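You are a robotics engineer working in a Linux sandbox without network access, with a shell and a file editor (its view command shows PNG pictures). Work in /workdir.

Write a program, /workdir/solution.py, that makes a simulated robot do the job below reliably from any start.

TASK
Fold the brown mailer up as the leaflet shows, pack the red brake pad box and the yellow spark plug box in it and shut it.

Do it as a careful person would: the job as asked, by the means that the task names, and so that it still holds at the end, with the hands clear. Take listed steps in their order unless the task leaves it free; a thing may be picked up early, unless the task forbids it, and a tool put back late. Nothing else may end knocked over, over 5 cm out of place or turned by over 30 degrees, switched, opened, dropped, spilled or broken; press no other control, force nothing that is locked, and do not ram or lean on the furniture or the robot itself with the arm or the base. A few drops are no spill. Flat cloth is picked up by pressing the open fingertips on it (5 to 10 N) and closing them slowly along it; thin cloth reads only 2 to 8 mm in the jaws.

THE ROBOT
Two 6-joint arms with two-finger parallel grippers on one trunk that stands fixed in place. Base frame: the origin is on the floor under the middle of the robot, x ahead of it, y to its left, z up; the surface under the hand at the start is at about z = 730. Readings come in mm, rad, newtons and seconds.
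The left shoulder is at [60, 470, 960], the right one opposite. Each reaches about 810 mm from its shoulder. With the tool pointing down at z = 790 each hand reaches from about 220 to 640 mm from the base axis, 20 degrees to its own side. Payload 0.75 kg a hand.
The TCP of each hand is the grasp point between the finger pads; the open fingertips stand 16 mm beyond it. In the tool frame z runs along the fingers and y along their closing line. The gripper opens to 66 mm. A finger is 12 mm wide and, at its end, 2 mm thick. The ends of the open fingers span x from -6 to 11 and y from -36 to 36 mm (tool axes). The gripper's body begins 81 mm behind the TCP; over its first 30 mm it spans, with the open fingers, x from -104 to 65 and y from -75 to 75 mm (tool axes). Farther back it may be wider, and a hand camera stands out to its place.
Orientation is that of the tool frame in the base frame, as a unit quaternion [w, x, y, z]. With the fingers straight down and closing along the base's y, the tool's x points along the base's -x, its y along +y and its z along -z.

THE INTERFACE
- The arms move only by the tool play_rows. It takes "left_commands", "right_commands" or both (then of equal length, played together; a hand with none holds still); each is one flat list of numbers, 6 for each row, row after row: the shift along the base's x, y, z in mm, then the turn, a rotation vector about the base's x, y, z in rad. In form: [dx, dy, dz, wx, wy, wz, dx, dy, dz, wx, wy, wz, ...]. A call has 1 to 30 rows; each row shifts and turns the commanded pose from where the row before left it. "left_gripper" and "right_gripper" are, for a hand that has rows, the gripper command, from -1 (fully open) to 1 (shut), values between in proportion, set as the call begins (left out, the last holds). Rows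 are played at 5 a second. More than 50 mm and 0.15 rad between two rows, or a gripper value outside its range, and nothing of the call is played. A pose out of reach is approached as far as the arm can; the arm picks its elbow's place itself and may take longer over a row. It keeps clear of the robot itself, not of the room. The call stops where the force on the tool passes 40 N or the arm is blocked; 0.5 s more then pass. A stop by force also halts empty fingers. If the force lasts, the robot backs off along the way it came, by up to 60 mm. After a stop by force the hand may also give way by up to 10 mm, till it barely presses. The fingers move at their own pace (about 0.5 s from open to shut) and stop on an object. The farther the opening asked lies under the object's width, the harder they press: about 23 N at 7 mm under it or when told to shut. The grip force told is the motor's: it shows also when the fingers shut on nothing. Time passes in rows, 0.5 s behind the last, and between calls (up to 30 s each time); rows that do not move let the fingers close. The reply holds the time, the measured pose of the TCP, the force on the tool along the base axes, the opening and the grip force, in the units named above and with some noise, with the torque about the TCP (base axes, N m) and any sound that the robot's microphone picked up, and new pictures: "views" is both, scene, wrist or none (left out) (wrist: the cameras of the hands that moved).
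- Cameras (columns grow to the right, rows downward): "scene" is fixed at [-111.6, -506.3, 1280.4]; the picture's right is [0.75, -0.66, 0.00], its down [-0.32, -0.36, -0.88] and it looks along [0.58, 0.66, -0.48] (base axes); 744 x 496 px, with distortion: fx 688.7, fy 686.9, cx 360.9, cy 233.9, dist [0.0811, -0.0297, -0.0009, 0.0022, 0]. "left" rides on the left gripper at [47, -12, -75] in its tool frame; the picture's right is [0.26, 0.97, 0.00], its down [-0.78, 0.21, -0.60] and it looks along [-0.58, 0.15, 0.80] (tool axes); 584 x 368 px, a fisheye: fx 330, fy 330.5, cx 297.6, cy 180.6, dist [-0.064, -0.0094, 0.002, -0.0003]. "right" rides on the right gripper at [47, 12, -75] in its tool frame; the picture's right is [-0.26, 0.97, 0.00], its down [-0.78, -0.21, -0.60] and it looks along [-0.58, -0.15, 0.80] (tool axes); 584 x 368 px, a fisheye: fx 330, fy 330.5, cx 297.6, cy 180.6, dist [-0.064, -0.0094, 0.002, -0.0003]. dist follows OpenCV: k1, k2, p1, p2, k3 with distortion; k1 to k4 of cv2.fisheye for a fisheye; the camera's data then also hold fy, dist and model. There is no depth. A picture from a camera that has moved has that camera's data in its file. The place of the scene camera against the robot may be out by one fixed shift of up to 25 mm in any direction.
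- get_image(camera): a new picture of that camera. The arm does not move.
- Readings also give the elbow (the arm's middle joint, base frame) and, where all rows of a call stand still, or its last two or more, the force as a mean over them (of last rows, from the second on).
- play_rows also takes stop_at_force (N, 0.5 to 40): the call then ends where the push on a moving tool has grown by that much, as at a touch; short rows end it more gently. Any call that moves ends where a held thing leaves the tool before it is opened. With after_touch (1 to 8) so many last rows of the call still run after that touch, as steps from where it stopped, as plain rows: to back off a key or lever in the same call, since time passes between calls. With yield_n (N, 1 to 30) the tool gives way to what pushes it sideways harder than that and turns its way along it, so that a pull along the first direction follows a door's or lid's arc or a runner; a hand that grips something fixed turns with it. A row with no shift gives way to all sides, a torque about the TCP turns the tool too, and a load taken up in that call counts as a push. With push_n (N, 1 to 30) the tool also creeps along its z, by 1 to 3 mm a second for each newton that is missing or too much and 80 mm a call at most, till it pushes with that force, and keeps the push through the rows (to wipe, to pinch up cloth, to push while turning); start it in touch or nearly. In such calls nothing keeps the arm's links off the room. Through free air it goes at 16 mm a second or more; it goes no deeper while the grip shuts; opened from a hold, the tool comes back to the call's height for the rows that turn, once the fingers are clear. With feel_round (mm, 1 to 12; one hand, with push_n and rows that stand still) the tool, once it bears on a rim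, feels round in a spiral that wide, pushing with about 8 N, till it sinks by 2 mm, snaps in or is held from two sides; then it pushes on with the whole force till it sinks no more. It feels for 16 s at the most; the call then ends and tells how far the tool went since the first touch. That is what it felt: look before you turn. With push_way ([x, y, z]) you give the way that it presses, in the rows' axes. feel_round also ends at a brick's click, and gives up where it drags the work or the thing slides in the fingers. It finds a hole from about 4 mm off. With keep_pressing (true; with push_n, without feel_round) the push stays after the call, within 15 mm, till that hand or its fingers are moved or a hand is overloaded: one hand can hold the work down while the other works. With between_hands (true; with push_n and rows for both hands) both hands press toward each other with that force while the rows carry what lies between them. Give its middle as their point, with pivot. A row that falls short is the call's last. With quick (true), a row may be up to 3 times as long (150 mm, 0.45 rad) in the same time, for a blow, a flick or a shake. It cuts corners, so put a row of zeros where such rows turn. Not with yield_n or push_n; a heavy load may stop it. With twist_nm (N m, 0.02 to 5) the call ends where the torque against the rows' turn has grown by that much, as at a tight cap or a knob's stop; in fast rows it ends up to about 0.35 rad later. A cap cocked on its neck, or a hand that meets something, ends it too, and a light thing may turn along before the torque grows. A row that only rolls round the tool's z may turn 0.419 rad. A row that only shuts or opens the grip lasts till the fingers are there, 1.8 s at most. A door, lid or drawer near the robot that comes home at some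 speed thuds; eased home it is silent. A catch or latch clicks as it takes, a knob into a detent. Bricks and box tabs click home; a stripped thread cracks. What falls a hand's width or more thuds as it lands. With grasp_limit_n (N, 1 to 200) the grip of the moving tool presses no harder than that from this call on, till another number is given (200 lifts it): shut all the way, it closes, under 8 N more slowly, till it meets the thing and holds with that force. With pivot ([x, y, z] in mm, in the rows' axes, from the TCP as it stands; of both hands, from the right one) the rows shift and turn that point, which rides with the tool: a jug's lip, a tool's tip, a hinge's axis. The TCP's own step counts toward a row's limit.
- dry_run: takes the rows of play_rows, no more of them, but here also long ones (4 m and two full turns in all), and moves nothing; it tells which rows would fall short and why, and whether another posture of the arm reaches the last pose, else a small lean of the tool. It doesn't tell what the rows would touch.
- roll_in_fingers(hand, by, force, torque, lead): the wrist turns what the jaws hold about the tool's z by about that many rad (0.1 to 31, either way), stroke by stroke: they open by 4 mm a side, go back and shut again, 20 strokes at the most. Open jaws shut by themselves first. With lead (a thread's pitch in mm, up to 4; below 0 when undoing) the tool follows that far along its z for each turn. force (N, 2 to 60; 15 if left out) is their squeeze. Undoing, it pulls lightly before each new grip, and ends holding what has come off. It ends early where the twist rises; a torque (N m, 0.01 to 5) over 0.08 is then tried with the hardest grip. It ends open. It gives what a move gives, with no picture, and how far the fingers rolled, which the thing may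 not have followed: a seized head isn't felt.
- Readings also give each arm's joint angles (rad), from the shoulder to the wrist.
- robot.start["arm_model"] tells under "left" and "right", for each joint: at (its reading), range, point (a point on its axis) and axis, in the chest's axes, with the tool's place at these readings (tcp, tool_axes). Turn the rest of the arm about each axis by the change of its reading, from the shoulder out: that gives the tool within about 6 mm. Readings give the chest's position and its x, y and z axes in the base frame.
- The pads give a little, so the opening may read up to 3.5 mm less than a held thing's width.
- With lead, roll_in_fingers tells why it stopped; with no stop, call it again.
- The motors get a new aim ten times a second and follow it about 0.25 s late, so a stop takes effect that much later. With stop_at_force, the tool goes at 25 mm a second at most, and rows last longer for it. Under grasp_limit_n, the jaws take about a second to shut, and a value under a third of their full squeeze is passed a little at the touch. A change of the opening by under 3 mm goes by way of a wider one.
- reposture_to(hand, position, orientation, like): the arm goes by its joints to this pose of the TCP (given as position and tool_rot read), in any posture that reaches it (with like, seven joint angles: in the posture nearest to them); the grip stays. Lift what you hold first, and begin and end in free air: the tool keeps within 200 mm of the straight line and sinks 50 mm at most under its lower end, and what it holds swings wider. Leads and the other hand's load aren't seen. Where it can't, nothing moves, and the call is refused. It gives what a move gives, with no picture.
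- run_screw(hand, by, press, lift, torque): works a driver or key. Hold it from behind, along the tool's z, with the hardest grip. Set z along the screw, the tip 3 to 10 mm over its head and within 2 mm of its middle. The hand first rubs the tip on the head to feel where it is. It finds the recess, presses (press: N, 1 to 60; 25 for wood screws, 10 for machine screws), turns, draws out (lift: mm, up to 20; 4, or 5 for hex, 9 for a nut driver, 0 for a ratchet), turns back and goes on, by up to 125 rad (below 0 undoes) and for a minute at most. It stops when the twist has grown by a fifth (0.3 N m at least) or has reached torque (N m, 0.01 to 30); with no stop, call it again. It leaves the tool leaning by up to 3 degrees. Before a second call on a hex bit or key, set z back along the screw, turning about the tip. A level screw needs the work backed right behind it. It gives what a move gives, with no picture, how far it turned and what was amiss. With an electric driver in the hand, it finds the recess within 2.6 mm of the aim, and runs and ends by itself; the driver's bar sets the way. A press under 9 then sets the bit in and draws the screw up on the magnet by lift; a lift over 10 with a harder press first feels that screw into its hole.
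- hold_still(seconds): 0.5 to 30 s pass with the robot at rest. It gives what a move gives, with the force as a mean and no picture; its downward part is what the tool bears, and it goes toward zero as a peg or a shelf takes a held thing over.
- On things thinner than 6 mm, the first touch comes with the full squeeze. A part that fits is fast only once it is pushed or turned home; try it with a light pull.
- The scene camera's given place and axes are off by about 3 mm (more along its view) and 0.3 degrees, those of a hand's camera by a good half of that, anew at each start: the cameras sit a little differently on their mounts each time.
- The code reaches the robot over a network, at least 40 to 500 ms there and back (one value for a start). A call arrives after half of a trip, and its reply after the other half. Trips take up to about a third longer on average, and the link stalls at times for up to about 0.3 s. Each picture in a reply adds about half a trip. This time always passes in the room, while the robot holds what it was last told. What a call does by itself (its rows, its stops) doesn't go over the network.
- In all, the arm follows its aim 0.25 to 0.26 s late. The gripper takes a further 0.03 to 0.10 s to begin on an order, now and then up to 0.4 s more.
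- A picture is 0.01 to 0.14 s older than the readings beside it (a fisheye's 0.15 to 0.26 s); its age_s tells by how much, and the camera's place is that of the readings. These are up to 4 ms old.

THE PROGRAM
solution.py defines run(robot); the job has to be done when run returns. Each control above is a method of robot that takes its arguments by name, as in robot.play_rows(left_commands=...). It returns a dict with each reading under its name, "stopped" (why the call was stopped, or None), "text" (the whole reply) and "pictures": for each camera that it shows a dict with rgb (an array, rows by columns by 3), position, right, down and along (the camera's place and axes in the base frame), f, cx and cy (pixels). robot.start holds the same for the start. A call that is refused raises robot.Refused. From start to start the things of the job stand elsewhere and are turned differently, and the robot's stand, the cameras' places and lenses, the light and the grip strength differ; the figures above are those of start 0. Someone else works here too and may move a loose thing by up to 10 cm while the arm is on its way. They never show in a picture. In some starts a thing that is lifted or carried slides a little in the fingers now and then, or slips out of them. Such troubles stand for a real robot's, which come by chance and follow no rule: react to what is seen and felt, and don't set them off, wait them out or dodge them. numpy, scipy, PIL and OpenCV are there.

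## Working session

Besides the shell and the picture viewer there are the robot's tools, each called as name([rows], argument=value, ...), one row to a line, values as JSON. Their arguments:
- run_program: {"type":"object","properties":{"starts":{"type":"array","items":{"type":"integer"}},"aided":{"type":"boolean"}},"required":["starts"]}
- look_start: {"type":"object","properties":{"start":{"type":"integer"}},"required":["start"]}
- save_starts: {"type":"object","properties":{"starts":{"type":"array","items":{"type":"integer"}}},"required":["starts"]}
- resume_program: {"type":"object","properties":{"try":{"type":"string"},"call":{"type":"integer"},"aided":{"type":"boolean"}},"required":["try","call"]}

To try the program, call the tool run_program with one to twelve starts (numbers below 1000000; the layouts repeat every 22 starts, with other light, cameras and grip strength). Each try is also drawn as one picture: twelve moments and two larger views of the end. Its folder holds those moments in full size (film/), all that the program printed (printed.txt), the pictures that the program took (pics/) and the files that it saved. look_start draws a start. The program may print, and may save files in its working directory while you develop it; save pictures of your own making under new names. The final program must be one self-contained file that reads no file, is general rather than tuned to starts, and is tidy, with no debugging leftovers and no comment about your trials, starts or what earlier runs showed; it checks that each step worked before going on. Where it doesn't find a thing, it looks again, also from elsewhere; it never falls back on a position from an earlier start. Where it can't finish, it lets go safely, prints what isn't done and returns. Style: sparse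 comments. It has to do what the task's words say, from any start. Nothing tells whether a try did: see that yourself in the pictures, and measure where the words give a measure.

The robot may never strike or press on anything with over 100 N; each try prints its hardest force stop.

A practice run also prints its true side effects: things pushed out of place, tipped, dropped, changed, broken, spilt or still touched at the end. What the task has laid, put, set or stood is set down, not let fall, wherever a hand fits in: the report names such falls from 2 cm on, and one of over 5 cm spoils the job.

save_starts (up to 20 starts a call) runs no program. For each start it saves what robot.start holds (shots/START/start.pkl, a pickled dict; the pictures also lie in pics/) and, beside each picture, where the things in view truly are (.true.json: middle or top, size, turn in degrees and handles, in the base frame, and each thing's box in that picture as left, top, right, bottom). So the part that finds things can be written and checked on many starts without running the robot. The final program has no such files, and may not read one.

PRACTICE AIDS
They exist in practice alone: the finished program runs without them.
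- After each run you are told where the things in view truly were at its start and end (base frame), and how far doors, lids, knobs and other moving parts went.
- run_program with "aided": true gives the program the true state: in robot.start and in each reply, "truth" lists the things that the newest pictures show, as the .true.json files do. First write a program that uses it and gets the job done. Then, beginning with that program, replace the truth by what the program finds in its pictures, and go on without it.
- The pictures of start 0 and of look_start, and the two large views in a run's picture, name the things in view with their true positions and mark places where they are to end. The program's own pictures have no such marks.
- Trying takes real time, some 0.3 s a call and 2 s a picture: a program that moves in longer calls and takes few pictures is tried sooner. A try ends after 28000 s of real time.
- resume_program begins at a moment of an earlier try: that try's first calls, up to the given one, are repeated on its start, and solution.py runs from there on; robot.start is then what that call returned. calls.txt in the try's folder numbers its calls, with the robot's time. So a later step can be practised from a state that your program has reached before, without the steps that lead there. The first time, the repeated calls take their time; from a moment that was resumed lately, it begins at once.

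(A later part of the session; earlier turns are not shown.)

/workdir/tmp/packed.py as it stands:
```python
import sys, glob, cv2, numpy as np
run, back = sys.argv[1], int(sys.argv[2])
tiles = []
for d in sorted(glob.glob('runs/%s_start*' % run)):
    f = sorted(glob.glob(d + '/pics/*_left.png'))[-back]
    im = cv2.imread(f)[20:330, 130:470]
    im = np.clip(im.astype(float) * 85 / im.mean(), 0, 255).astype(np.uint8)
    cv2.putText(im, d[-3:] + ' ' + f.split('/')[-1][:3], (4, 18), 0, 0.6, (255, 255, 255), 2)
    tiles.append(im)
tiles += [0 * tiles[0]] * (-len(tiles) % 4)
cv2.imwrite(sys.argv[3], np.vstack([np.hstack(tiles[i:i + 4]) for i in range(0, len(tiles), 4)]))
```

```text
truly, parts that move: brown mailer right inner wall turns from 90 (shut) to 0 (open) degrees: -0 at the start, -0.1 to 109.9 on the way, 85.1 at the end; brown mailer right lid wing turns from 90 (shut) to 0 (open) degrees: 0 at the start, -4.4 to 155.4 on the way, 88.9 at the end; brown mailer right back ear turns from 90 (shut) to 0 (open) degrees: 0 at the start, -1.5 to 150.6 on the way, 89.5 at the end; brown mailer right wall top turns from 90 (shut) to 0 (open) degrees: -0 at the start, -0.1 to 98.4 on the way, 94.1 at the end; brown mailer front wall turns from 90 (shut) to 0 (open) degrees: 0 at the start, 0 to 141 on the way, 89.5 at the end; brown mailer right outer wall turns from 90 (shut) to 0 (open) degrees: -0 at the start, -0 to 90.4 on the way, 89.5 at the end; brown mailer right front ear turns from 90 (shut) to 0 (open) degrees: -0 at the start, -13.9 to 142.2 on the way, 89.4 at the end; brown mailer left front ear turns from 90 (shut) to 0 (open) degrees: -0 at the start, -14.8 to 150.7 on the way, 89.4 at the end

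start 248: the program ran to its end; ended at 1016 s after 332 calls; force stops 0; side effects: none; picture: runs/068_start248/film.png
truly, at the start (base frame, mm): brown mailer middle [251.0, 7.0, 731.0], turned -79.0 degrees; red brake pad box middle [499.0, -248.0, 741.0], turned -147.0 degrees; brown mailer inside top [255.0, 8.0, 733.0], turned -79.0 degrees; yellow spark plug box middle [364.0, -260.0, 741.0], turned -85.0 degrees; round orange lens middle [355.0, -350.0, 754.0], turned -90.0 degrees; tail lamp leaflet middle [654.0, -480.0, 863.0], turned -90.0 degrees; black lamp housing middle [435.0, -485.0, 744.0], turned -90.0 degrees; brown mailer back wall middle [330.0, 22.0, 731.0], turned to -0.0 degrees (shut 90.0, open 0.0); chrome reflector bowl middle [320.0, -435.0, 741.0], turned -90.0 degrees; round orange lens middle [255.0, -350.0, 754.0], turned -90.0 degrees; brown mailer left back ear middle [308.0, 132.0, 731.0], turned to 0.0 degrees (shut 90.0, open 0.0); brown mailer left outer wall middle [228.0, 128.0, 731.0], turned to -0.0 degrees (shut 90.0, open 0.0); brown mailer lid middle [408.0, 37.0, 731.0], turned to -0.0 degrees (shut 90.0, open 0.0); brown mailer front wall middle [172.0, -8.0, 731.0], turned to 0.0 degrees (shut 90.0, open 0.0); brown mailer right back ear middle [349.0, -89.0, 731.0], turned to 0.0 degrees (shut 90.0, open 0.0); brown mailer right outer wall middle [274.0, -113.0, 731.0], turned to -0.0 degrees (shut 90.0, open 0.0)
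truly, at the end (base frame, mm): brown mailer right wall top middle [359.0, -47.0, 789.0], turned to 93.9 degrees (shut 90.0, open 0.0); brown mailer left wall top middle [374.0, 133.0, 789.0], turned to 93.1 degrees (shut 90.0, open 0.0); brown mailer right outer wall middle [359.0, -50.0, 761.0], turned to 89.5 degrees (shut 90.0, open 0.0); brown mailer right lid wing middle [362.0, -38.0, 766.0], turned to 91.4 degrees (shut 90.0, open 0.0); brown mailer left outer wall middle [375.0, 137.0, 761.0], turned to 89.5 degrees (shut 90.0, open 0.0); brown mailer left lid wing middle [376.0, 125.0, 766.0], turned to 89.4 degrees (shut 90.0, open 0.0); brown mailer right inner wall middle [359.0, -43.0, 761.0], turned to 85.3 degrees (shut 90.0, open 0.0); brown mailer left inner wall middle [374.0, 129.0, 761.0], turned to 86.2 degrees (shut 90.0, open 0.0); brown mailer lid middle [368.0, 43.0, 787.0], turned to 92.4 degrees (shut 90.0, open 0.0); brown mailer front wall middle [315.0, 48.0, 760.0], turned to 90.3 degrees (shut 90.0, open 0.0); brown mailer tuck flap middle [318.0, 47.0, 759.0], turned to 87.1 degrees (shut 90.0, open 0.0); blue jet kit box middle [234.0, -252.0, 739.0], turned -105.0 degrees; brown mailer back wall middle [418.0, 39.0, 761.0], turned to 90.3 degrees (shut 90.0, open 0.0); round orange lens middle [355.0, -350.0, 754.0], turned -90.0 degrees; round orange lens middle [255.0, -350.0, 754.0], turned -90.0 degrees; chrome reflector bowl middle [320.0, -435.0, 741.0], turned -90.0 degrees
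truly, parts that move: brown mailer back wall turns from 90 (shut) to 0 (open) degrees: -0 at the start, -0 to 140.7 on the way, 90.3 at the end; brown mailer left back ear turns from 90 (shut) to 0 (open) degrees: 0 at the start, -14.6 to 151.3 on the way, 89.4 at the end; brown mailer left outer wall turns from 90 (shut) to 0 (open) degrees: -0 at the start, -0.3 to 90.4 on the way, 89.5 at the end; brown mailer lid turns from 90 (shut) to 0 (open) degrees: -0 at the start, -4.5 to 92.4 on the way, 92.4 at the end; brown mailer front wall turns from 90 (shut) to 0 (open) degrees: 0 at the start, 0 to 140.6 on the way, 90.3 at the end; brown mailer right back ear turns from 90 (shut) to 0 (open) degrees: 0 at the start, -1.2 to 148.8 on the way, 89.4 at the end; brown mailer right outer wall turns from 90 (shut) to 0 (open) degrees: -0 at the start, -0.1 to 90.4 on the way, 89.5 at the end; brown mailer right inner wall turns from 90 (shut) to 0 (open) degrees: -0 at the start, -0 to 109.9 on the way, 85.3 at the end

start 250: the program ran to its end; ended at 1011 s after 345 calls; force stops 0; side effects: none; picture: runs/068_start250/film.png
truly, at the start (base frame, mm): brown mailer middle [373.0, 20.0, 731.0], turned -67.0 degrees; red brake pad box middle [546.0, -182.0, 741.0], turned -101.0 degrees; brown mailer inside top [377.0, 21.0, 733.0], turned -67.0 degrees; yellow spark plug box middle [381.0, -216.0, 741.0], turned -84.0 degrees; round orange lens middle [405.0, -300.0, 754.0], turned -90.0 degrees; round orange lens middle [305.0, -300.0, 754.0], turned -90.0 degrees; blue jet kit box middle [289.0, -208.0, 739.0], turned -69.0 degrees; brown mailer right front ear middle [344.0, -115.0, 731.0], turned to -0.0 degrees (shut 90.0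, open 0.0); brown mailer right inner wall middle [445.0, -152.0, 731.0], turned to -0.0 degrees (shut 90.0, open 0.0); brown mailer right wall top middle [433.0, -123.0, 731.0], turned to -0.0 degrees (shut 90.0, open 0.0); brown mailer left outer wall middle [326.0, 133.0, 731.0], turned to -0.0 degrees (shut 90.0, open 0.0); brown mailer left front ear middle [257.0, 92.0, 731.0], turned to -0.0 degrees (shut 90.0, open 0.0); brown mailer right outer wall middle [421.0, -93.0, 731.0], turned to -0.0 degrees (shut 90.0, open 0.0); brown mailer left wall top middle [313.0, 162.0, 731.0], turned to -0.0 degrees (shut 90.0, open 0.0); brown mailer front wall middle [299.0, -12.0, 731.0], turned to 0.0 degrees (shut 90.0, open 0.0); brown mailer left back ear middle [402.0, 154.0, 731.0], turned to 0.0 degrees (shut 90.0, open 0.0)
truly, at the end (base frame, mm): brown mailer right wall top middle [388.0, -65.0, 789.0], turned to 94.0 degrees (shut 90.0, open 0.0); brown mailer left wall top middle [383.0, 115.0, 789.0], turned to 93.2 degrees (shut 90.0, open 0.0); brown mailer right outer wall middle [388.0, -69.0, 761.0], turned to 89.5 degrees (shut 90.0, open 0.0); brown mailer right lid wing middle [389.0, -56.0, 766.0], turned to 92.9 degrees (shut 90.0, open 0.0); brown mailer right inner wall middle [388.0, -62.0, 761.0], turned to 85.3 degrees (shut 90.0, open 0.0); brown mailer left outer wall middle [383.0, 118.0, 761.0], turned to 89.5 degrees (shut 90.0, open 0.0); brown mailer left lid wing middle [384.0, 106.0, 766.0], turned to 92.6 degrees (shut 90.0, open 0.0); brown mailer left inner wall middle [383.0, 111.0, 761.0], turned to 86.1 degrees (shut 90.0, open 0.0); blue jet kit box middle [289.0, -208.0, 739.0], turned -69.0 degrees; brown mailer lid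 middle [386.0, 25.0, 787.0], turned to 91.4 degrees (shut 90.0, open 0.0); round orange lens middle [405.0, -300.0, 754.0], turned -90.0 degrees; round orange lens middle [305.0, -300.0, 754.0], turned -90.0 degrees; brown mailer front wall middle [334.0, 23.0, 760.0], turned to 89.2 degrees (shut 90.0, open 0.0); brown mailer tuck flap middle [337.0, 23.0, 759.0], turned to 88.1 degrees (shut 90.0, open 0.0); brown mailer back wall middle [436.0, 26.0, 761.0], turned to 91.2 degrees (shut 90.0, open 0.0); chrome reflector bowl middle [370.0, -385.0, 741.0], turned -90.0 degrees
truly, parts that move: brown mailer right front ear turns from 90 (shut) to 0 (open) degrees: -0 at the start, -12.2 to 150.1 on the way, 89.4 at the end; brown mailer right inner wall turns from 90 (shut) to 0 (open) degrees: -0 at the start, -0.1 to 109.4 on the way, 85.3 at the end; brown mailer right wall top turns from 90 (shut) to 0 (open) degrees: -0 at the start, -0 to 98.5 on the way, 94 at the end; brown mailer left outer wall turns from 90 (shut) to 0 (open) degrees: -0 at the start, -0 to 90.4 on the way, 89.5 at the end; brown mailer left front ear turns from 90 (shut) to 0 (open) degrees: -0 at the start, -14.9 to 150.5 on the way, 89.4 at the end; brown mailer right outer wall turns from 90 (shut) to 0 (open) degrees: -0 at the start, -0 to 90.4 on the way, 89.5 at the end; brown mailer left wall top turns from 90 (shut) to 0 (open) degrees: -0 at the start, -0.1 to 97.9 on the way, 93.2 at the end; brown mailer front wall turns from 90 (shut) to 0 (open) degrees: 0 at the start, 0 to 140.4 on the way, 89.2 at the end

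start 252: the program ran to its end; ended at 971 s after 344 calls; force stops 0; side effects: none; picture: runs/068_start252/film.png
truly, at the start (base frame, mm): brown mailer middle [343.0, 77.0, 731.0], turned -111.0 degrees; red brake pad box middle [505.0, -266.0, 741.0], turned -131.0 degrees; brown mailer inside top [346.0, 76.0, 733.0], turned -111.0 degrees; yellow spark plug box middle [483.0, -154.0, 741.0], turned -119.0 degrees; round orange lens middle [405.0, -300.0, 754.0], turned -90.0 degrees; round orange lens middle [305.0, -300.0, 754.0], turned -90.0 degrees; blue jet kit box middle [381.0, -159.0, 739.0], turned -98.0 degrees; brown mailer front wall middle [268.0, 106.0, 731.0], turned to 0.0 degrees (shut 90.0, open 0.0); brown mailer left outer wall middle [386.0, 192.0, 731.0], turned to -0.0 degrees (shut 90.0, open 0.0); brown mailer left front ear middle [309.0, 211.0, 731.0], turned to -0.0 degrees (shut 90.0, open 0.0); brown mailer back wall middle [418.0, 48.0, 731.0], turned to -0.0 degrees (shut 90.0, open 0.0); brown mailer left wall top middle [398.0, 222.0, 731.0], turned to -0.0 degrees (shut 90.0, open 0.0); brown mailer right inner wall middle [276.0, -97.0, 731.0], turned to -0.0 degrees (shut 90.0, open 0.0); brown mailer left back ear middle [457.0, 154.0, 731.0], turned to 0.0 degrees (shut 90.0, open 0.0); brown mailer right back ear middle [376.0, -56.0, 731.0], turned to 0.0 degrees (shut 90.0, open 0.0); brown mailer right lid wing middle [455.0, -76.0, 731.0], turned to 0.0 degrees (shut 90.0, open 0.0)
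truly, at the end (base frame, mm): brown mailer left wall top middle [376.0, 124.0, 789.0], turned to 92.4 degrees (shut 90.0, open 0.0); brown mailer right wall top middle [357.0, -55.0, 789.0], turned to 93.1 degrees (shut 90.0, open 0.0); brown mailer left outer wall middle [376.0, 127.0, 761.0], turned to 89.5 degrees (shut 90.0, open 0.0); brown mailer left lid wing middle [376.0, 116.0, 766.0], turned to 88.9 degrees (shut 90.0, open 0.0); brown mailer left inner wall middle [375.0, 120.0, 761.0], turned to 86.9 degrees (shut 90.0, open 0.0); brown mailer right outer wall middle [357.0, -59.0, 761.0], turned to 89.5 degrees (shut 90.0, open 0.0); brown mailer right lid wing middle [359.0, -47.0, 766.0], turned to 91.0 degrees (shut 90.0, open 0.0); brown mailer right inner wall middle [358.0, -52.0, 761.0], turned to 86.2 degrees (shut 90.0, open 0.0); blue jet kit box middle [381.0, -159.0, 739.0], turned -98.0 degrees; brown mailer lid middle [367.0, 34.0, 787.0], turned to 91.5 degrees (shut 90.0, open 0.0); round orange lens middle [305.0, -300.0, 754.0], turned -90.0 degrees; brown mailer front wall middle [315.0, 40.0, 760.0], turned to 89.3 degrees (shut 90.0, open 0.0); brown mailer tuck flap middle [318.0, 39.0, 759.0], turned to 88.1 degrees (shut 90.0, open 0.0); round orange lens middle [405.0, -300.0, 754.0], turned -90.0 degrees; brown mailer back wall middle [417.0, 29.0, 761.0], turned to 91.2 degrees (shut 90.0, open 0.0); chrome reflector bowl middle [370.0, -385.0, 741.0], turned -90.0 degrees
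truly, parts that move: brown mailer front wall turns from 90 (shut) to 0 (open) degrees: 0 at the start, 0 to 139.8 on the way, 89.3 at the end; brown mailer left outer wall turns from 90 (shut) to 0 (open) degrees: -0 at the start, -0.2 to 90.7 on the way, 89.5 at the end; brown mailer left front ear turns from 90 (shut) to 0 (open) degrees: -0 at the start, -14.9 to 152.5 on the way, 89.4 at the end; brown mailer back wall turns from 90 (shut) to 0 (open) degrees: -0 at the start, -0 to 139.5 on the way, 91.2 at the end; brown mailer left wall top turns from 90 (shut) to 0 (open) degrees: -0 at the start, -0.4 to 94.1 on the way, 92.4 at the end; brown mailer right inner wall turns from 90 (shut) to 0 (open) degrees: -0 at the start, -0 to 109.3 on the way, 86.2 at the end; brown mailer left back ear turns from 90 (shut) to 0 (open) degrees: 0 at the start, -13.8 to 149.4 on the way, 89.5 at the end; brown mailer right back ear turns from 90 (shut) to 0 (open) degrees: 0 at the start, -1.2 to 155.6 on the way, 89.5 at the end

start 254: the program ran to its end; ended at 984 s after 333 calls; force stops 0; side effects: none; picture: runs/068_start254/film.png
truly, at the start (base frame, mm): brown mailer middle [328.0, -27.0, 731.0], turned -87.0 degrees; red brake pad box middle [493.0, -239.0, 741.0], turned 5.0 degrees; brown mailer inside top [332.0, -27.0, 733.0], turned -87.0 degrees; yellow spark plug box middle [530.0, -318.0, 741.0], turned -104.0 degrees; brown mailer front wall middle [247.0, -31.0, 731.0], turned to 0.0 degrees (shut 90.0, open 0.0); brown mailer left front ear middle [243.0, 81.0, 731.0], turned to -0.0 degrees (shut 90.0, open 0.0); brown mailer left outer wall middle [322.0, 95.0, 731.0], turned to -0.0 degrees (shut 90.0, open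 0.0); brown mailer back wall middle [408.0, -24.0, 731.0], turned to -0.0 degrees (shut 90.0, open 0.0); brown mailer left wall top middle [320.0, 127.0, 731.0], turned to -0.0 degrees (shut 90.0, open 0.0); brown mailer right front ear middle [254.0, -143.0, 731.0], turned to -0.0 degrees (shut 90.0, open 0.0); brown mailer left back ear middle [401.0, 89.0, 731.0], turned to 0.0 degrees (shut 90.0, open 0.0); brown mailer right outer wall middle [333.0, -150.0, 731.0], turned to -0.0 degrees (shut 90.0, open 0.0); brown mailer left inner wall middle [319.0, 159.0, 731.0], turned to -0.0 degrees (shut 90.0, open 0.0); round orange lens middle [405.0, -400.0, 754.0], turned -90.0 degrees; brown mailer right back ear middle [412.0, -136.0, 731.0], turned to 0.0 degrees (shut 90.0, open 0.0); brown mailer right wall top middle [335.0, -182.0, 731.0], turned to -0.0 degrees (shut 90.0, open 0.0)
truly, at the end (base frame, mm): brown mailer right wall top middle [358.0, -46.0, 789.0], turned to 92.0 degrees (shut 90.0, open 0.0); brown mailer left wall top middle [363.0, 135.0, 789.0], turned to 93.3 degrees (shut 90.0, open 0.0); brown mailer right outer wall middle [357.0, -49.0, 761.0], turned to 89.5 degrees (shut 90.0, open 0.0); brown mailer right lid wing middle [359.0, -36.0, 766.0], turned to 93.3 degrees (shut 90.0, open 0.0); brown mailer left outer wall middle [363.0, 138.0, 761.0], turned to 89.5 degrees (shut 90.0, open 0.0); brown mailer right inner wall middle [358.0, -42.0, 761.0], turned to 87.3 degrees (shut 90.0, open 0.0); brown mailer left lid wing middle [364.0, 126.0, 766.0], turned to 92.3 degrees (shut 90.0, open 0.0); brown mailer left inner wall middle [363.0, 131.0, 761.0], turned to 86.0 degrees (shut 90.0, open 0.0); brown mailer lid middle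 [361.0, 44.0, 787.0], turned to 91.9 degrees (shut 90.0, open 0.0); brown mailer front wall middle [309.0, 46.0, 760.0], turned to 89.8 degrees (shut 90.0, open 0.0); brown mailer tuck flap middle [312.0, 46.0, 759.0], turned to 87.6 degrees (shut 90.0, open 0.0); brown mailer back wall middle [411.0, 43.0, 761.0], turned to 90.7 degrees (shut 90.0, open 0.0); blue jet kit box middle [321.0, -304.0, 739.0], turned -75.0 degrees; round orange lens middle [305.0, -400.0, 754.0], turned -90.0 degrees; round orange lens middle [405.0, -400.0, 754.0], turned -90.0 degrees; chrome reflector bowl middle [370.0, -485.0, 741.0], turned -90.0 degrees
truly, parts that move: brown mailer front wall turns from 90 (shut) to 0 (open) degrees: 0 at the start, 0 to 139.4 on the way, 89.8 at the end; brown mailer left front ear turns from 90 (shut) to 0 (open) degrees: -0 at the start, -14.6 to 162.3 on the way, 89.4 at the end; brown mailer left outer wall turns from 90 (shut) to 0 (open) degrees: -0 at the start, -1.1 to 90.9 on the way, 89.5 at the end; brown mailer back wall turns from 90 (shut) to 0 (open) degrees: -0 at the start, -0 to 139.1 on the way, 90.7 at the end; brown mailer left wall top turns from 90 (shut) to 0 (open) degrees: -0 at the start, -0.9 to 96 on the way, 93.3 at the end; brown mailer right front ear turns from 90 (shut) to 0 (open) degrees: -0 at the start, -9.9 to 149.5 on the way, 89.4 at the end; brown mailer left back ear turns from 90 (shut) to 0 (open) degrees: 0 at the start, -13.2 to 149.8 on the way, 89.4 at the end; brown mailer right outer wall turns from 90 (shut) to 0 (open) degrees: -0 at the start, -0 to 90.4 on the way, 89.5 at the end

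start 256: the program ran to its end; ended at 941 s after 335 calls; force stops 0; side effects: none; picture: runs/068_start256/film.png
truly, at the start (base frame, mm): brown mailer middle [358.0, -12.0, 731.0], turned -85.0 degrees; red brake pad box middle [581.0, -228.0, 741.0], turned -62.0 degrees; brown mailer inside top [362.0, -12.0, 733.0], turned -85.0 degrees; yellow spark plug box middle [470.0, -263.0, 741.0], turned 36.0 degrees; brown mailer left outer wall middle [347.0, 110.0, 731.0], turned to -0.0 degrees (shut 90.0, open 0.0); brown mailer front wall middle [278.0, -19.0, 731.0], turned to 0.0 degrees (shut 90.0, open 0.0); brown mailer left front ear middle [269.0, 93.0, 731.0], turned to -0.0 degrees (shut 90.0, open 0.0); brown mailer back wall middle [438.0, -5.0, 731.0], turned to -0.0 degrees (shut 90.0, open 0.0); brown mailer left wall top middle [344.0, 142.0, 731.0], turned to -0.0 degrees (shut 90.0, open 0.0); brown mailer left back ear middle [426.0, 107.0, 731.0], turned to 0.0 degrees (shut 90.0, open 0.0); brown mailer left inner wall middle [341.0, 174.0, 731.0], turned to -0.0 degrees (shut 90.0, open 0.0); round orange lens middle [355.0, -350.0, 754.0], turned -90.0 degrees; blue jet kit box middle [333.0, -276.0, 739.0], turned -87.0 degrees; brown mailer left lid wing middle [508.0, 105.0, 731.0], turned to 0.0 degrees (shut 90.0, open 0.0); brown mailer lid middle [517.0, 2.0, 731.0], turned to -0.0 degrees (shut 90.0, open 0.0); brown mailer right outer wall middle [369.0, -134.0, 731.0], turned to -0.0 degrees (shut 90.0, open 0.0)
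truly, at the end (base frame, mm): brown mailer right wall top middle [354.0, -52.0, 789.0], turned to 94.0 degrees (shut 90.0, open 0.0); brown mailer left wall top middle [373.0, 127.0, 789.0], turned to 93.2 degrees (shut 90.0, open 0.0); brown mailer right outer wall middle [354.0, -56.0, 761.0], turned to 89.5 degrees (shut 90.0, open 0.0); brown mailer right lid wing middle [357.0, -44.0, 766.0], turned to 92.4 degrees (shut 90.0, open 0.0); brown mailer left outer wall middle [373.0, 130.0, 761.0], turned to 89.5 degrees (shut 90.0, open 0.0); brown mailer right inner wall middle [355.0, -49.0, 761.0], turned to 85.3 degrees (shut 90.0, open 0.0); brown mailer left lid wing middle [373.0, 118.0, 766.0], turned to 91.5 degrees (shut 90.0, open 0.0); brown mailer left inner wall middle [373.0, 123.0, 761.0], turned to 86.1 degrees (shut 90.0, open 0.0); brown mailer lid middle [364.0, 37.0, 787.0], turned to 91.5 degrees (shut 90.0, open 0.0); blue jet kit box middle [333.0, -276.0, 739.0], turned -87.0 degrees; brown mailer front wall middle [312.0, 43.0, 760.0], turned to 89.3 degrees (shut 90.0, open 0.0); brown mailer tuck flap middle [315.0, 42.0, 759.0], turned to 88.0 degrees (shut 90.0, open 0.0); brown mailer back wall middle [414.0, 32.0, 761.0], turned to 91.1 degrees (shut 90.0, open 0.0); round orange lens middle [355.0, -350.0, 754.0], turned -90.0 degrees; round orange lens middle [455.0, -350.0, 754.0], turned -90.0 degrees; chrome reflector bowl middle [420.0, -435.0, 741.0], turned -90.0 degrees
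truly, parts that move: brown mailer left outer wall turns from 90 (shut) to 0 (open) degrees: -0 at the start, -0.1 to 90.4 on the way, 89.5 at the end; brown mailer front wall turns from 90 (shut) to 0 (open) degrees: 0 at the start, 0 to 139.7 on the way, 89.3 at the end; brown mailer left front ear turns from 90 (shut) to 0 (open) degrees: -0 at the start, -14.5 to 156.2 on the way, 89.4 at the end; brown mailer back wall turns from 90 (shut) to 0 (open) degrees: -0 at the start, -0 to 139.6 on the way, 91.1 at the end; brown mailer left wall top turns from 90 (shut) to 0 (open) degrees: -0 at the start, -0 to 95.8 on the way, 93.2 at the end; brown mailer left back ear turns from 90 (shut) to 0 (open) degrees: 0 at the start, -14.1 to 136.6 on the way, 89.5 at the end; brown mailer left inner wall turns from 90 (shut) to 0 (open) degrees: -0 at the start, -0 to 109.4 on the way, 86.1 at the end; brown mailer left lid wing turns from 90 (shut) to 0 (open) degrees: 0 at the start, -0.4 to 154.9 on the way, 91.5 at the end

start 257: the program ran to its end; ended at 967 s after 349 calls; force stops 0; side effects: none; picture: runs/068_start257/film.png
truly, at the start (base frame, mm): brown mailer middle [378.0, 48.0, 731.0], turned -71.0 degrees; red brake pad box middle [554.0, -180.0, 741.0], turned 178.0 degrees; brown mailer inside top [382.0, 50.0, 733.0], turned -71.0 degrees; yellow spark plug box middle [462.0, -198.0, 741.0], turned 160.0 degrees; round orange lens middle [405.0, -300.0, 754.0], turned -90.0 degrees; round orange lens middle [305.0, -300.0, 754.0], turned -90.0 degrees; brown mailer right inner wall middle [439.0, -128.0, 731.0], turned to -0.0 degrees (shut 90.0, open 0.0); chrome reflector bowl middle [370.0, -385.0, 741.0],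 turned -90.0 degrees; blue jet kit box middle [299.0, -159.0, 739.0], turned -64.0 degrees; brown mailer right wall top middle [429.0, -98.0, 731.0], turned to -0.0 degrees (shut 90.0, open 0.0); brown mailer left outer wall middle [337.0, 164.0, 731.0], turned to -0.0 degrees (shut 90.0, open 0.0); brown mailer left wall top middle [327.0, 194.0, 731.0], turned to -0.0 degrees (shut 90.0, open 0.0); brown mailer left front ear middle [266.0, 128.0, 731.0], turned to -0.0 degrees (shut 90.0, open 0.0); brown mailer right outer wall middle [418.0, -67.0, 731.0], turned to -0.0 degrees (shut 90.0, open 0.0); brown mailer left inner wall middle [316.0, 224.0, 731.0], turned to -0.0 degrees (shut 90.0, open 0.0); black lamp housing middle [485.0, -435.0, 744.0], turned -90.0 degrees
truly, at the end (base frame, mm): brown mailer left wall top middle [382.0, 119.0, 789.0], turned to 93.1 degrees (shut 90.0, open 0.0); brown mailer right wall top middle [363.0, -60.0, 789.0], turned to 94.0 degrees (shut 90.0, open 0.0); brown mailer left outer wall middle [382.0, 122.0, 761.0], turned to 89.5 degrees (shut 90.0, open 0.0); brown mailer left lid wing middle [382.0, 110.0, 766.0], turned to 90.9 degrees (shut 90.0, open 0.0); brown mailer right outer wall middle [363.0, -64.0, 761.0], turned to 89.5 degrees (shut 90.0, open 0.0); brown mailer right lid wing middle [366.0, -53.0, 766.0], turned to 88.9 degrees (shut 90.0, open 0.0); brown mailer left inner wall middle [381.0, 115.0, 761.0], turned to 86.1 degrees (shut 90.0, open 0.0); brown mailer right inner wall middle [364.0, -57.0, 761.0], turned to 85.3 degrees (shut 90.0, open 0.0); blue jet kit box middle [299.0, -159.0, 739.0], turned -64.0 degrees; brown mailer lid middle [373.0, 29.0, 787.0], turned to 92.0 degrees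 (shut 90.0, open 0.0); round orange lens middle [305.0, -300.0, 754.0], turned -90.0 degrees; brown mailer front wall middle [321.0, 35.0, 760.0], turned to 89.8 degrees (shut 90.0, open 0.0); brown mailer tuck flap middle [324.0, 34.0, 759.0], turned to 87.5 degrees (shut 90.0, open 0.0); round orange lens middle [405.0, -300.0, 754.0], turned -90.0 degrees; brown mailer back wall middle [423.0, 24.0, 761.0], turned to 90.7 degrees (shut 90.0, open 0.0); chrome reflector bowl middle [370.0, -385.0, 741.0], turned -90.0 degrees
truly, parts that move: brown mailer right inner wall turns from 90 (shut) to 0 (open) degrees: -0 at the start, -0 to 109.6 on the way, 85.3 at the end; brown mailer right wall top turns from 90 (shut) to 0 (open) degrees: -0 at the start, -0.1 to 98 on the way, 94 at the end; brown mailer left outer wall turns from 90 (shut) to 0 (open) degrees: -0 at the start, -0.3 to 90.4 on the way, 89.5 at the end; brown mailer left wall top turns from 90 (shut) to 0 (open) degrees: -0 at the start, -0 to 98.7 on the way, 93.1 at the end; brown mailer left front ear turns from 90 (shut) to 0 (open) degrees: -0 at the start, -14.8 to 154.6 on the way, 89.4 at the end; brown mailer right outer wall turns from 90 (shut) to 0 (open) degrees: -0 at the start, -0 to 90.4 on the way, 89.5 at the end; brown mailer left inner wall turns from 90 (shut) to 0 (open) degrees: -0 at the start, -0 to 110.2 on the way, 86.1 at the end; brown mailer right front ear turns from 90 (shut) to 0 (open) degrees: -0 at the start, -13.5 to 150.8 on the way, 89.4 at the end

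start 259: the program ran to its end; ended at 949 s after 342 calls; force stops 0; side effects: none; picture: runs/068_start259/film.png
truly, at the start (base frame, mm): brown mailer middle [315.0, 51.0, 731.0], turned -73.0 degrees; red brake pad box middle [520.0, -258.0, 741.0], turned 105.0 degrees; brown mailer inside top [318.0, 52.0, 733.0], turned -73.0 degrees; yellow spark plug box middle [386.0, -218.0, 741.0], turned -84.0 degrees; round orange lens middle [405.0, -300.0, 754.0], turned -90.0 degrees; round orange lens middle [305.0, -300.0, 754.0], turned -90.0 degrees; chrome reflector bowl middle [370.0, -385.0, 741.0], turned -90.0 degrees; large white bulb middle [280.0, -417.0, 757.0], turned -90.0 degrees; black lamp housing middle [485.0, -435.0, 744.0], turned -90.0 degrees; red reflector button middle [360.0, -457.0, 737.0], turned -90.0 degrees; brown mailer back wall middle [392.0, 75.0, 731.0], turned to -0.0 degrees (shut 90.0, open 0.0); small orange bulb middle [280.0, -465.0, 754.0], turned -90.0 degrees; brown mailer right inner wall middle [369.0, -127.0, 731.0], turned to -0.0 degrees (shut 90.0, open 0.0); blue jet kit box middle [268.0, -165.0, 739.0], turned -87.0 degrees; brown mailer front wall middle [238.0, 28.0, 731.0], turned to 0.0 degrees (shut 90.0, open 0.0); brown mailer right back ear middle [423.0, -33.0, 731.0], turned to 0.0 degrees (shut 90.0, open 0.0)
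truly, at the end (base frame, mm): brown mailer left wall top middle [373.0, 128.0, 789.0], turned to 93.3 degrees (shut 90.0, open 0.0); brown mailer right wall top middle [357.0, -52.0, 789.0], turned to 94.3 degrees (shut 90.0, open 0.0); brown mailer left outer wall middle [373.0, 132.0, 761.0], turned to 89.5 degrees (shut 90.0, open 0.0); brown mailer left lid wing middle [373.0, 120.0, 766.0], turned to 90.5 degrees (shut 90.0, open 0.0); brown mailer left inner wall middle [372.0, 124.0, 761.0], turned to 86.0 degrees (shut 90.0, open 0.0); brown mailer right outer wall middle [357.0, -55.0, 761.0], turned to 89.5 degrees (shut 90.0, open 0.0); brown mailer right lid wing middle [359.0, -43.0, 766.0], turned to 90.7 degrees (shut 90.0, open 0.0); brown mailer right inner wall middle [357.0, -48.0, 761.0], turned to 84.9 degrees (shut 90.0, open 0.0); blue jet kit box middle [268.0, -165.0, 739.0], turned -87.0 degrees; brown mailer lid middle [365.0, 38.0, 787.0], turned to 91.8 degrees (shut 90.0, open 0.0); round orange lens middle [305.0, -300.0, 754.0], turned -90.0 degrees; brown mailer front wall middle [313.0, 43.0, 760.0], turned to 89.6 degrees (shut 90.0, open 0.0); brown mailer tuck flap middle [316.0, 43.0, 759.0], turned to 87.8 degrees (shut 90.0, open 0.0); round orange lens middle [405.0, -300.0, 754.0], turned -90.0 degrees; brown mailer back wall middle [416.0, 34.0, 761.0], turned to 90.9 degrees (shut 90.0, open 0.0); chrome reflector bowl middle [370.0, -385.0, 741.0], turned -90.0 degrees
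truly, parts that move: brown mailer back wall turns from 90 (shut) to 0 (open) degrees: -0 at the start, -0 to 140.7 on the way, 90.9 at the end; brown mailer right inner wall turns from 90 (shut) to 0 (open) degrees: -0 at the start, -0 to 109.5 on the way, 84.9 at the end; brown mailer front wall turns from 90 (shut) to 0 (open) degrees: 0 at the start, 0 to 140.7 on the way, 89.6 at the end; brown mailer right back ear turns from 90 (shut) to 0 (open) degrees: 0 at the start, -1.2 to 144 on the way, 89.5 at the end; brown mailer right wall top turns from 90 (shut) to 0 (open) degrees: -0 at the start, -0 to 98.6 on the way, 94.3 at the end; brown mailer right front ear turns from 90 (shut) to 0 (open) degrees: -0 at the start, -12.9 to 148.8 on the way, 89.4 at the end; brown mailer right outer wall turns from 90 (shut) to 0 (open) degrees: -0 at the start, -0 to 90.4 on the way, 89.5 at the end; brown mailer left front ear turns from 90 (shut) to 0 (open) degrees: -0 at the start, -14.9 to 151.7 on the way, 89.4 at the end

start 261: the program ran to its end; ended at 987 s after 341 calls; force stops 0; side effects: none; picture: runs/068_start261/film.png
truly, at the start (base frame, mm): brown mailer middle [292.0, -18.0, 731.0], turned -108.0 degrees; red brake pad box middle [461.0, -256.0, 741.0], turned -98.0 degrees; brown mailer inside top [295.0, -19.0, 733.0], turned -108.0 degrees; yellow spark plug box middle [346.0, -253.0, 741.0], turned -89.0 degrees; round orange lens middle [355.0, -350.0, 754.0], turned -90.0 degrees; black lamp housing middle [435.0, -485.0, 744.0], turned -90.0 degrees; chrome reflector bowl middle [320.0, -435.0, 741.0], turned -90.0 degrees; round orange lens middle [255.0, -350.0, 754.0], turned -90.0 degrees; tail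 lamp leaflet middle [654.0, -480.0, 863.0], turned -90.0 degrees; red reflector button middle [310.0, -507.0, 737.0], turned -90.0 degrees; brown mailer right lid wing middle [411.0, -166.0, 731.0], turned to 0.0 degrees (shut 90.0, open 0.0); large white bulb middle [230.0, -467.0, 757.0], turned -90.0 degrees; blue jet kit box middle [249.0, -268.0, 739.0], turned -83.0 degrees; wide red lens middle [345.0, -600.0, 757.0], turned -90.0 degrees; small orange bulb middle [230.0, -515.0, 754.0], turned -90.0 degrees; brown mailer right back ear middle [332.0, -149.0, 731.0], turned to 0.0 degrees (shut 90.0, open 0.0)
truly, at the end (base frame, mm): brown mailer right wall top middle [373.0, -57.0, 789.0], turned to 94.0 degrees (shut 90.0, open 0.0); brown mailer left wall top middle [375.0, 124.0, 789.0], turned to 92.8 degrees (shut 90.0, open 0.0); brown mailer right outer wall middle [373.0, -60.0, 761.0], turned to 89.5 degrees (shut 90.0, open 0.0); brown mailer right lid wing middle [375.0, -49.0, 766.0], turned to 88.9 degrees (shut 90.0, open 0.0); brown mailer right inner wall middle [374.0, -53.0, 761.0], turned to 85.3 degrees (shut 90.0, open 0.0); brown mailer left outer wall middle [375.0, 127.0, 761.0], turned to 89.5 degrees (shut 90.0, open 0.0); brown mailer left lid wing middle [377.0, 114.0, 766.0], turned to 93.2 degrees (shut 90.0, open 0.0); brown mailer left inner wall middle [375.0, 120.0, 761.0], turned to 86.5 degrees (shut 90.0, open 0.0); brown mailer lid middle [375.0, 33.0, 787.0], turned to 91.7 degrees (shut 90.0, open 0.0); brown mailer front wall middle [323.0, 34.0, 760.0], turned to 89.5 degrees (shut 90.0, open 0.0); brown mailer tuck flap middle [326.0, 34.0, 759.0], turned to 87.9 degrees (shut 90.0, open 0.0); blue jet kit box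 middle [249.0, -268.0, 739.0], turned -83.0 degrees; brown mailer back wall middle [425.0, 33.0, 761.0], turned to 91.0 degrees (shut 90.0, open 0.0); round orange lens middle [355.0, -350.0, 754.0], turned -90.0 degrees; round orange lens middle [255.0, -350.0, 754.0], turned -90.0 degrees; chrome reflector bowl middle [320.0, -435.0, 741.0], turned -90.0 degrees
truly, parts that move: brown mailer right lid wing turns from 90 (shut) to 0 (open) degrees: 0 at the start, -5 to 154.3 on the way, 88.9 at the end; brown mailer right back ear turns from 90 (shut) to 0 (open) degrees: 0 at the start, -1.2 to 145.7 on the way, 89.5 at the end; brown mailer right inner wall turns from 90 (shut) to 0 (open) degrees: -0 at the start, -0 to 110.2 on the way, 85.3 at the end; brown mailer right wall top turns from 90 (shut) to 0 (open) degrees: -0 at the start, -0.1 to 98.6 on the way, 94 at the end; brown mailer right outer wall turns from 90 (shut) to 0 (open) degrees: -0 at the start, -0 to 90.4 on the way, 89.5 at the end; brown mailer right front ear turns from 90 (shut) to 0 (open) degrees: -0 at the start, -12.7 to 148 on the way, 89.4 at the end; brown mailer back wall turns from 90 (shut) to 0 (open) degrees: -0 at the start, -0 to 141.4 on the way, 91 at the end; brown mailer front wall turns from 90 (shut) to 0 (open) degrees: 0 at the start, 0 to 140.5 on the way, 89.5 at the end

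start 263: the program ran to its end; ended at 907 s after 329 calls; force stops 0; side effects: none; picture: runs/068_start263/film.png
truly, at the start (base frame, mm): brown mailer middle [309.0, 44.0, 731.0], turned -83.0 degrees; red brake pad box middle [522.0, -159.0, 741.0], turned 66.0 degrees; brown mailer inside top [313.0, 45.0, 733.0], turned -83.0 degrees; yellow spark plug box middle [503.0, -260.0, 741.0], turned -50.0 degrees; round orange lens middle [405.0, -300.0, 754.0], turned -90.0 degrees; round orange lens middle [305.0, -300.0, 754.0], turned -90.0 degrees; chrome reflector bowl middle [370.0, -385.0, 741.0], turned -90.0 degrees; blue jet kit box middle [343.0, -224.0, 739.0], turned -82.0 degrees; brown mailer back wall middle [389.0, 54.0, 731.0], turned to -0.0 degrees (shut 90.0, open 0.0); brown mailer left back ear middle [374.0, 166.0, 731.0], turned to 0.0 degrees (shut 90.0, open 0.0); brown mailer left outer wall middle [294.0, 166.0, 731.0], turned to -0.0 degrees (shut 90.0, open 0.0); large white bulb middle [280.0, -417.0, 757.0], turned -90.0 degrees; brown mailer front wall middle [230.0, 34.0, 731.0], turned to 0.0 degrees (shut 90.0, open 0.0); brown mailer lid middle [468.0, 64.0, 731.0], turned to -0.0 degrees (shut 90.0, open 0.0); brown mailer left wall top middle [290.0, 198.0, 731.0], turned to -0.0 degrees (shut 90.0, open 0.0); black lamp housing middle [485.0, -435.0, 744.0], turned -90.0 degrees
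truly, at the end (base frame, mm): brown mailer left wall top middle [378.0, 130.0, 789.0], turned to 93.2 degrees (shut 90.0, open 0.0); brown mailer right wall top middle [362.0, -49.0, 789.0], turned to 94.2 degrees (shut 90.0, open 0.0); brown mailer left outer wall middle [378.0, 134.0, 761.0], turned to 89.5 degrees (shut 90.0, open 0.0); brown mailer left lid wing middle [379.0, 122.0, 766.0], turned to 91.1 degrees (shut 90.0, open 0.0); brown mailer left inner wall middle [378.0, 127.0, 761.0], turned to 86.1 degrees (shut 90.0, open 0.0); brown mailer right outer wall middle [362.0, -53.0, 761.0], turned to 89.5 degrees (shut 90.0, open 0.0); brown mailer right lid wing middle [364.0, -41.0, 766.0], turned to 91.6 degrees (shut 90.0, open 0.0); brown mailer right inner wall middle [362.0, -46.0, 761.0], turned to 85.1 degrees (shut 90.0, open 0.0); blue jet kit box middle [343.0, -224.0, 739.0], turned -82.0 degrees; brown mailer lid middle [371.0, 40.0, 787.0], turned to 91.9 degrees (shut 90.0, open 0.0); brown mailer front wall middle [318.0, 45.0, 760.0], turned to 89.8 degrees (shut 90.0, open 0.0); brown mailer tuck flap middle [321.0, 45.0, 759.0], turned to 87.6 degrees (shut 90.0, open 0.0); round orange lens middle [305.0, -300.0, 754.0], turned -90.0 degrees; round orange lens middle [405.0, -300.0, 754.0], turned -90.0 degrees; brown mailer back wall middle [421.0, 36.0, 761.0], turned to 90.7 degrees (shut 90.0, open 0.0); chrome reflector bowl middle [370.0, -385.0, 741.0], turned -90.0 degrees
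truly, parts that move: brown mailer back wall turns from 90 (shut) to 0 (open) degrees: -0 at the start, -0 to 140.2 on the way, 90.7 at the end; brown mailer left back ear turns from 90 (shut) to 0 (open) degrees: 0 at the start, -14.4 to 143.2 on the way, 89.4 at the end; brown mailer left outer wall turns from 90 (shut) to 0 (open) degrees: -0 at the start, -0.4 to 90.4 on the way, 89.5 at the end; brown mailer front wall turns from 90 (shut) to 0 (open) degrees: 0 at the start, 0 to 140.4 on the way, 89.8 at the end; brown mailer lid turns from 90 (shut) to 0 (open) degrees: -0 at the start, -6.5 to 92 on the way, 91.9 at the end; brown mailer left wall top turns from 90 (shut) to 0 (open) degrees: -0 at the start, -0 to 98.8 on the way, 93.2 at the end; brown mailer right inner wall turns from 90 (shut) to 0 (open) degrees: -0 at the start, -0 to 109.2 on the way, 85.1 at the end; brown mailer right wall top turns from 90 (shut) to 0 (open) degrees: -0 at the start, -0.1 to 98.7 on the way, 94.2 at the end
```

```bash
cd /workdir && cmp solution.py runs/068_start263/solution.py && echo "same file as tested"; python3 tmp/packed.py 068 4 tmp/a.png; python3 tmp/packed.py 068 1 tmp/b.png; python3 - <<'EOF'
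import cv2,numpy as np
a,b=(cv2.resize(cv2.imread('/workdir/tmp/%s.png'%n),None,fx=.72,fy=.72,interpolation=cv2.INTER_AREA) for n in 'ab')
cv2.imwrite('/workdir/tmp/c.png',np.vstack([a,b]))
EOF
for d in runs/068_start*; do echo "$(basename $d) pics $(ls $d/pics/*.png | wc -l) $(cat $d/printed.txt | tr '\n' '|')"; done; grep -c "open(\|truth\|pickle" solution.py
```

```text
same file as tested
068_start242 pics 57 
068_start245 pics 61 
068_start247 pics 58 
068_start248 pics 59 
068_start250 pics 59 
068_start252 pics 61 
068_start254 pics 57 
068_start256 pics 58 
068_start257 pics 61 
068_start259 pics 59 
068_start261 pics 59 
068_start263 pics 57 
0
```

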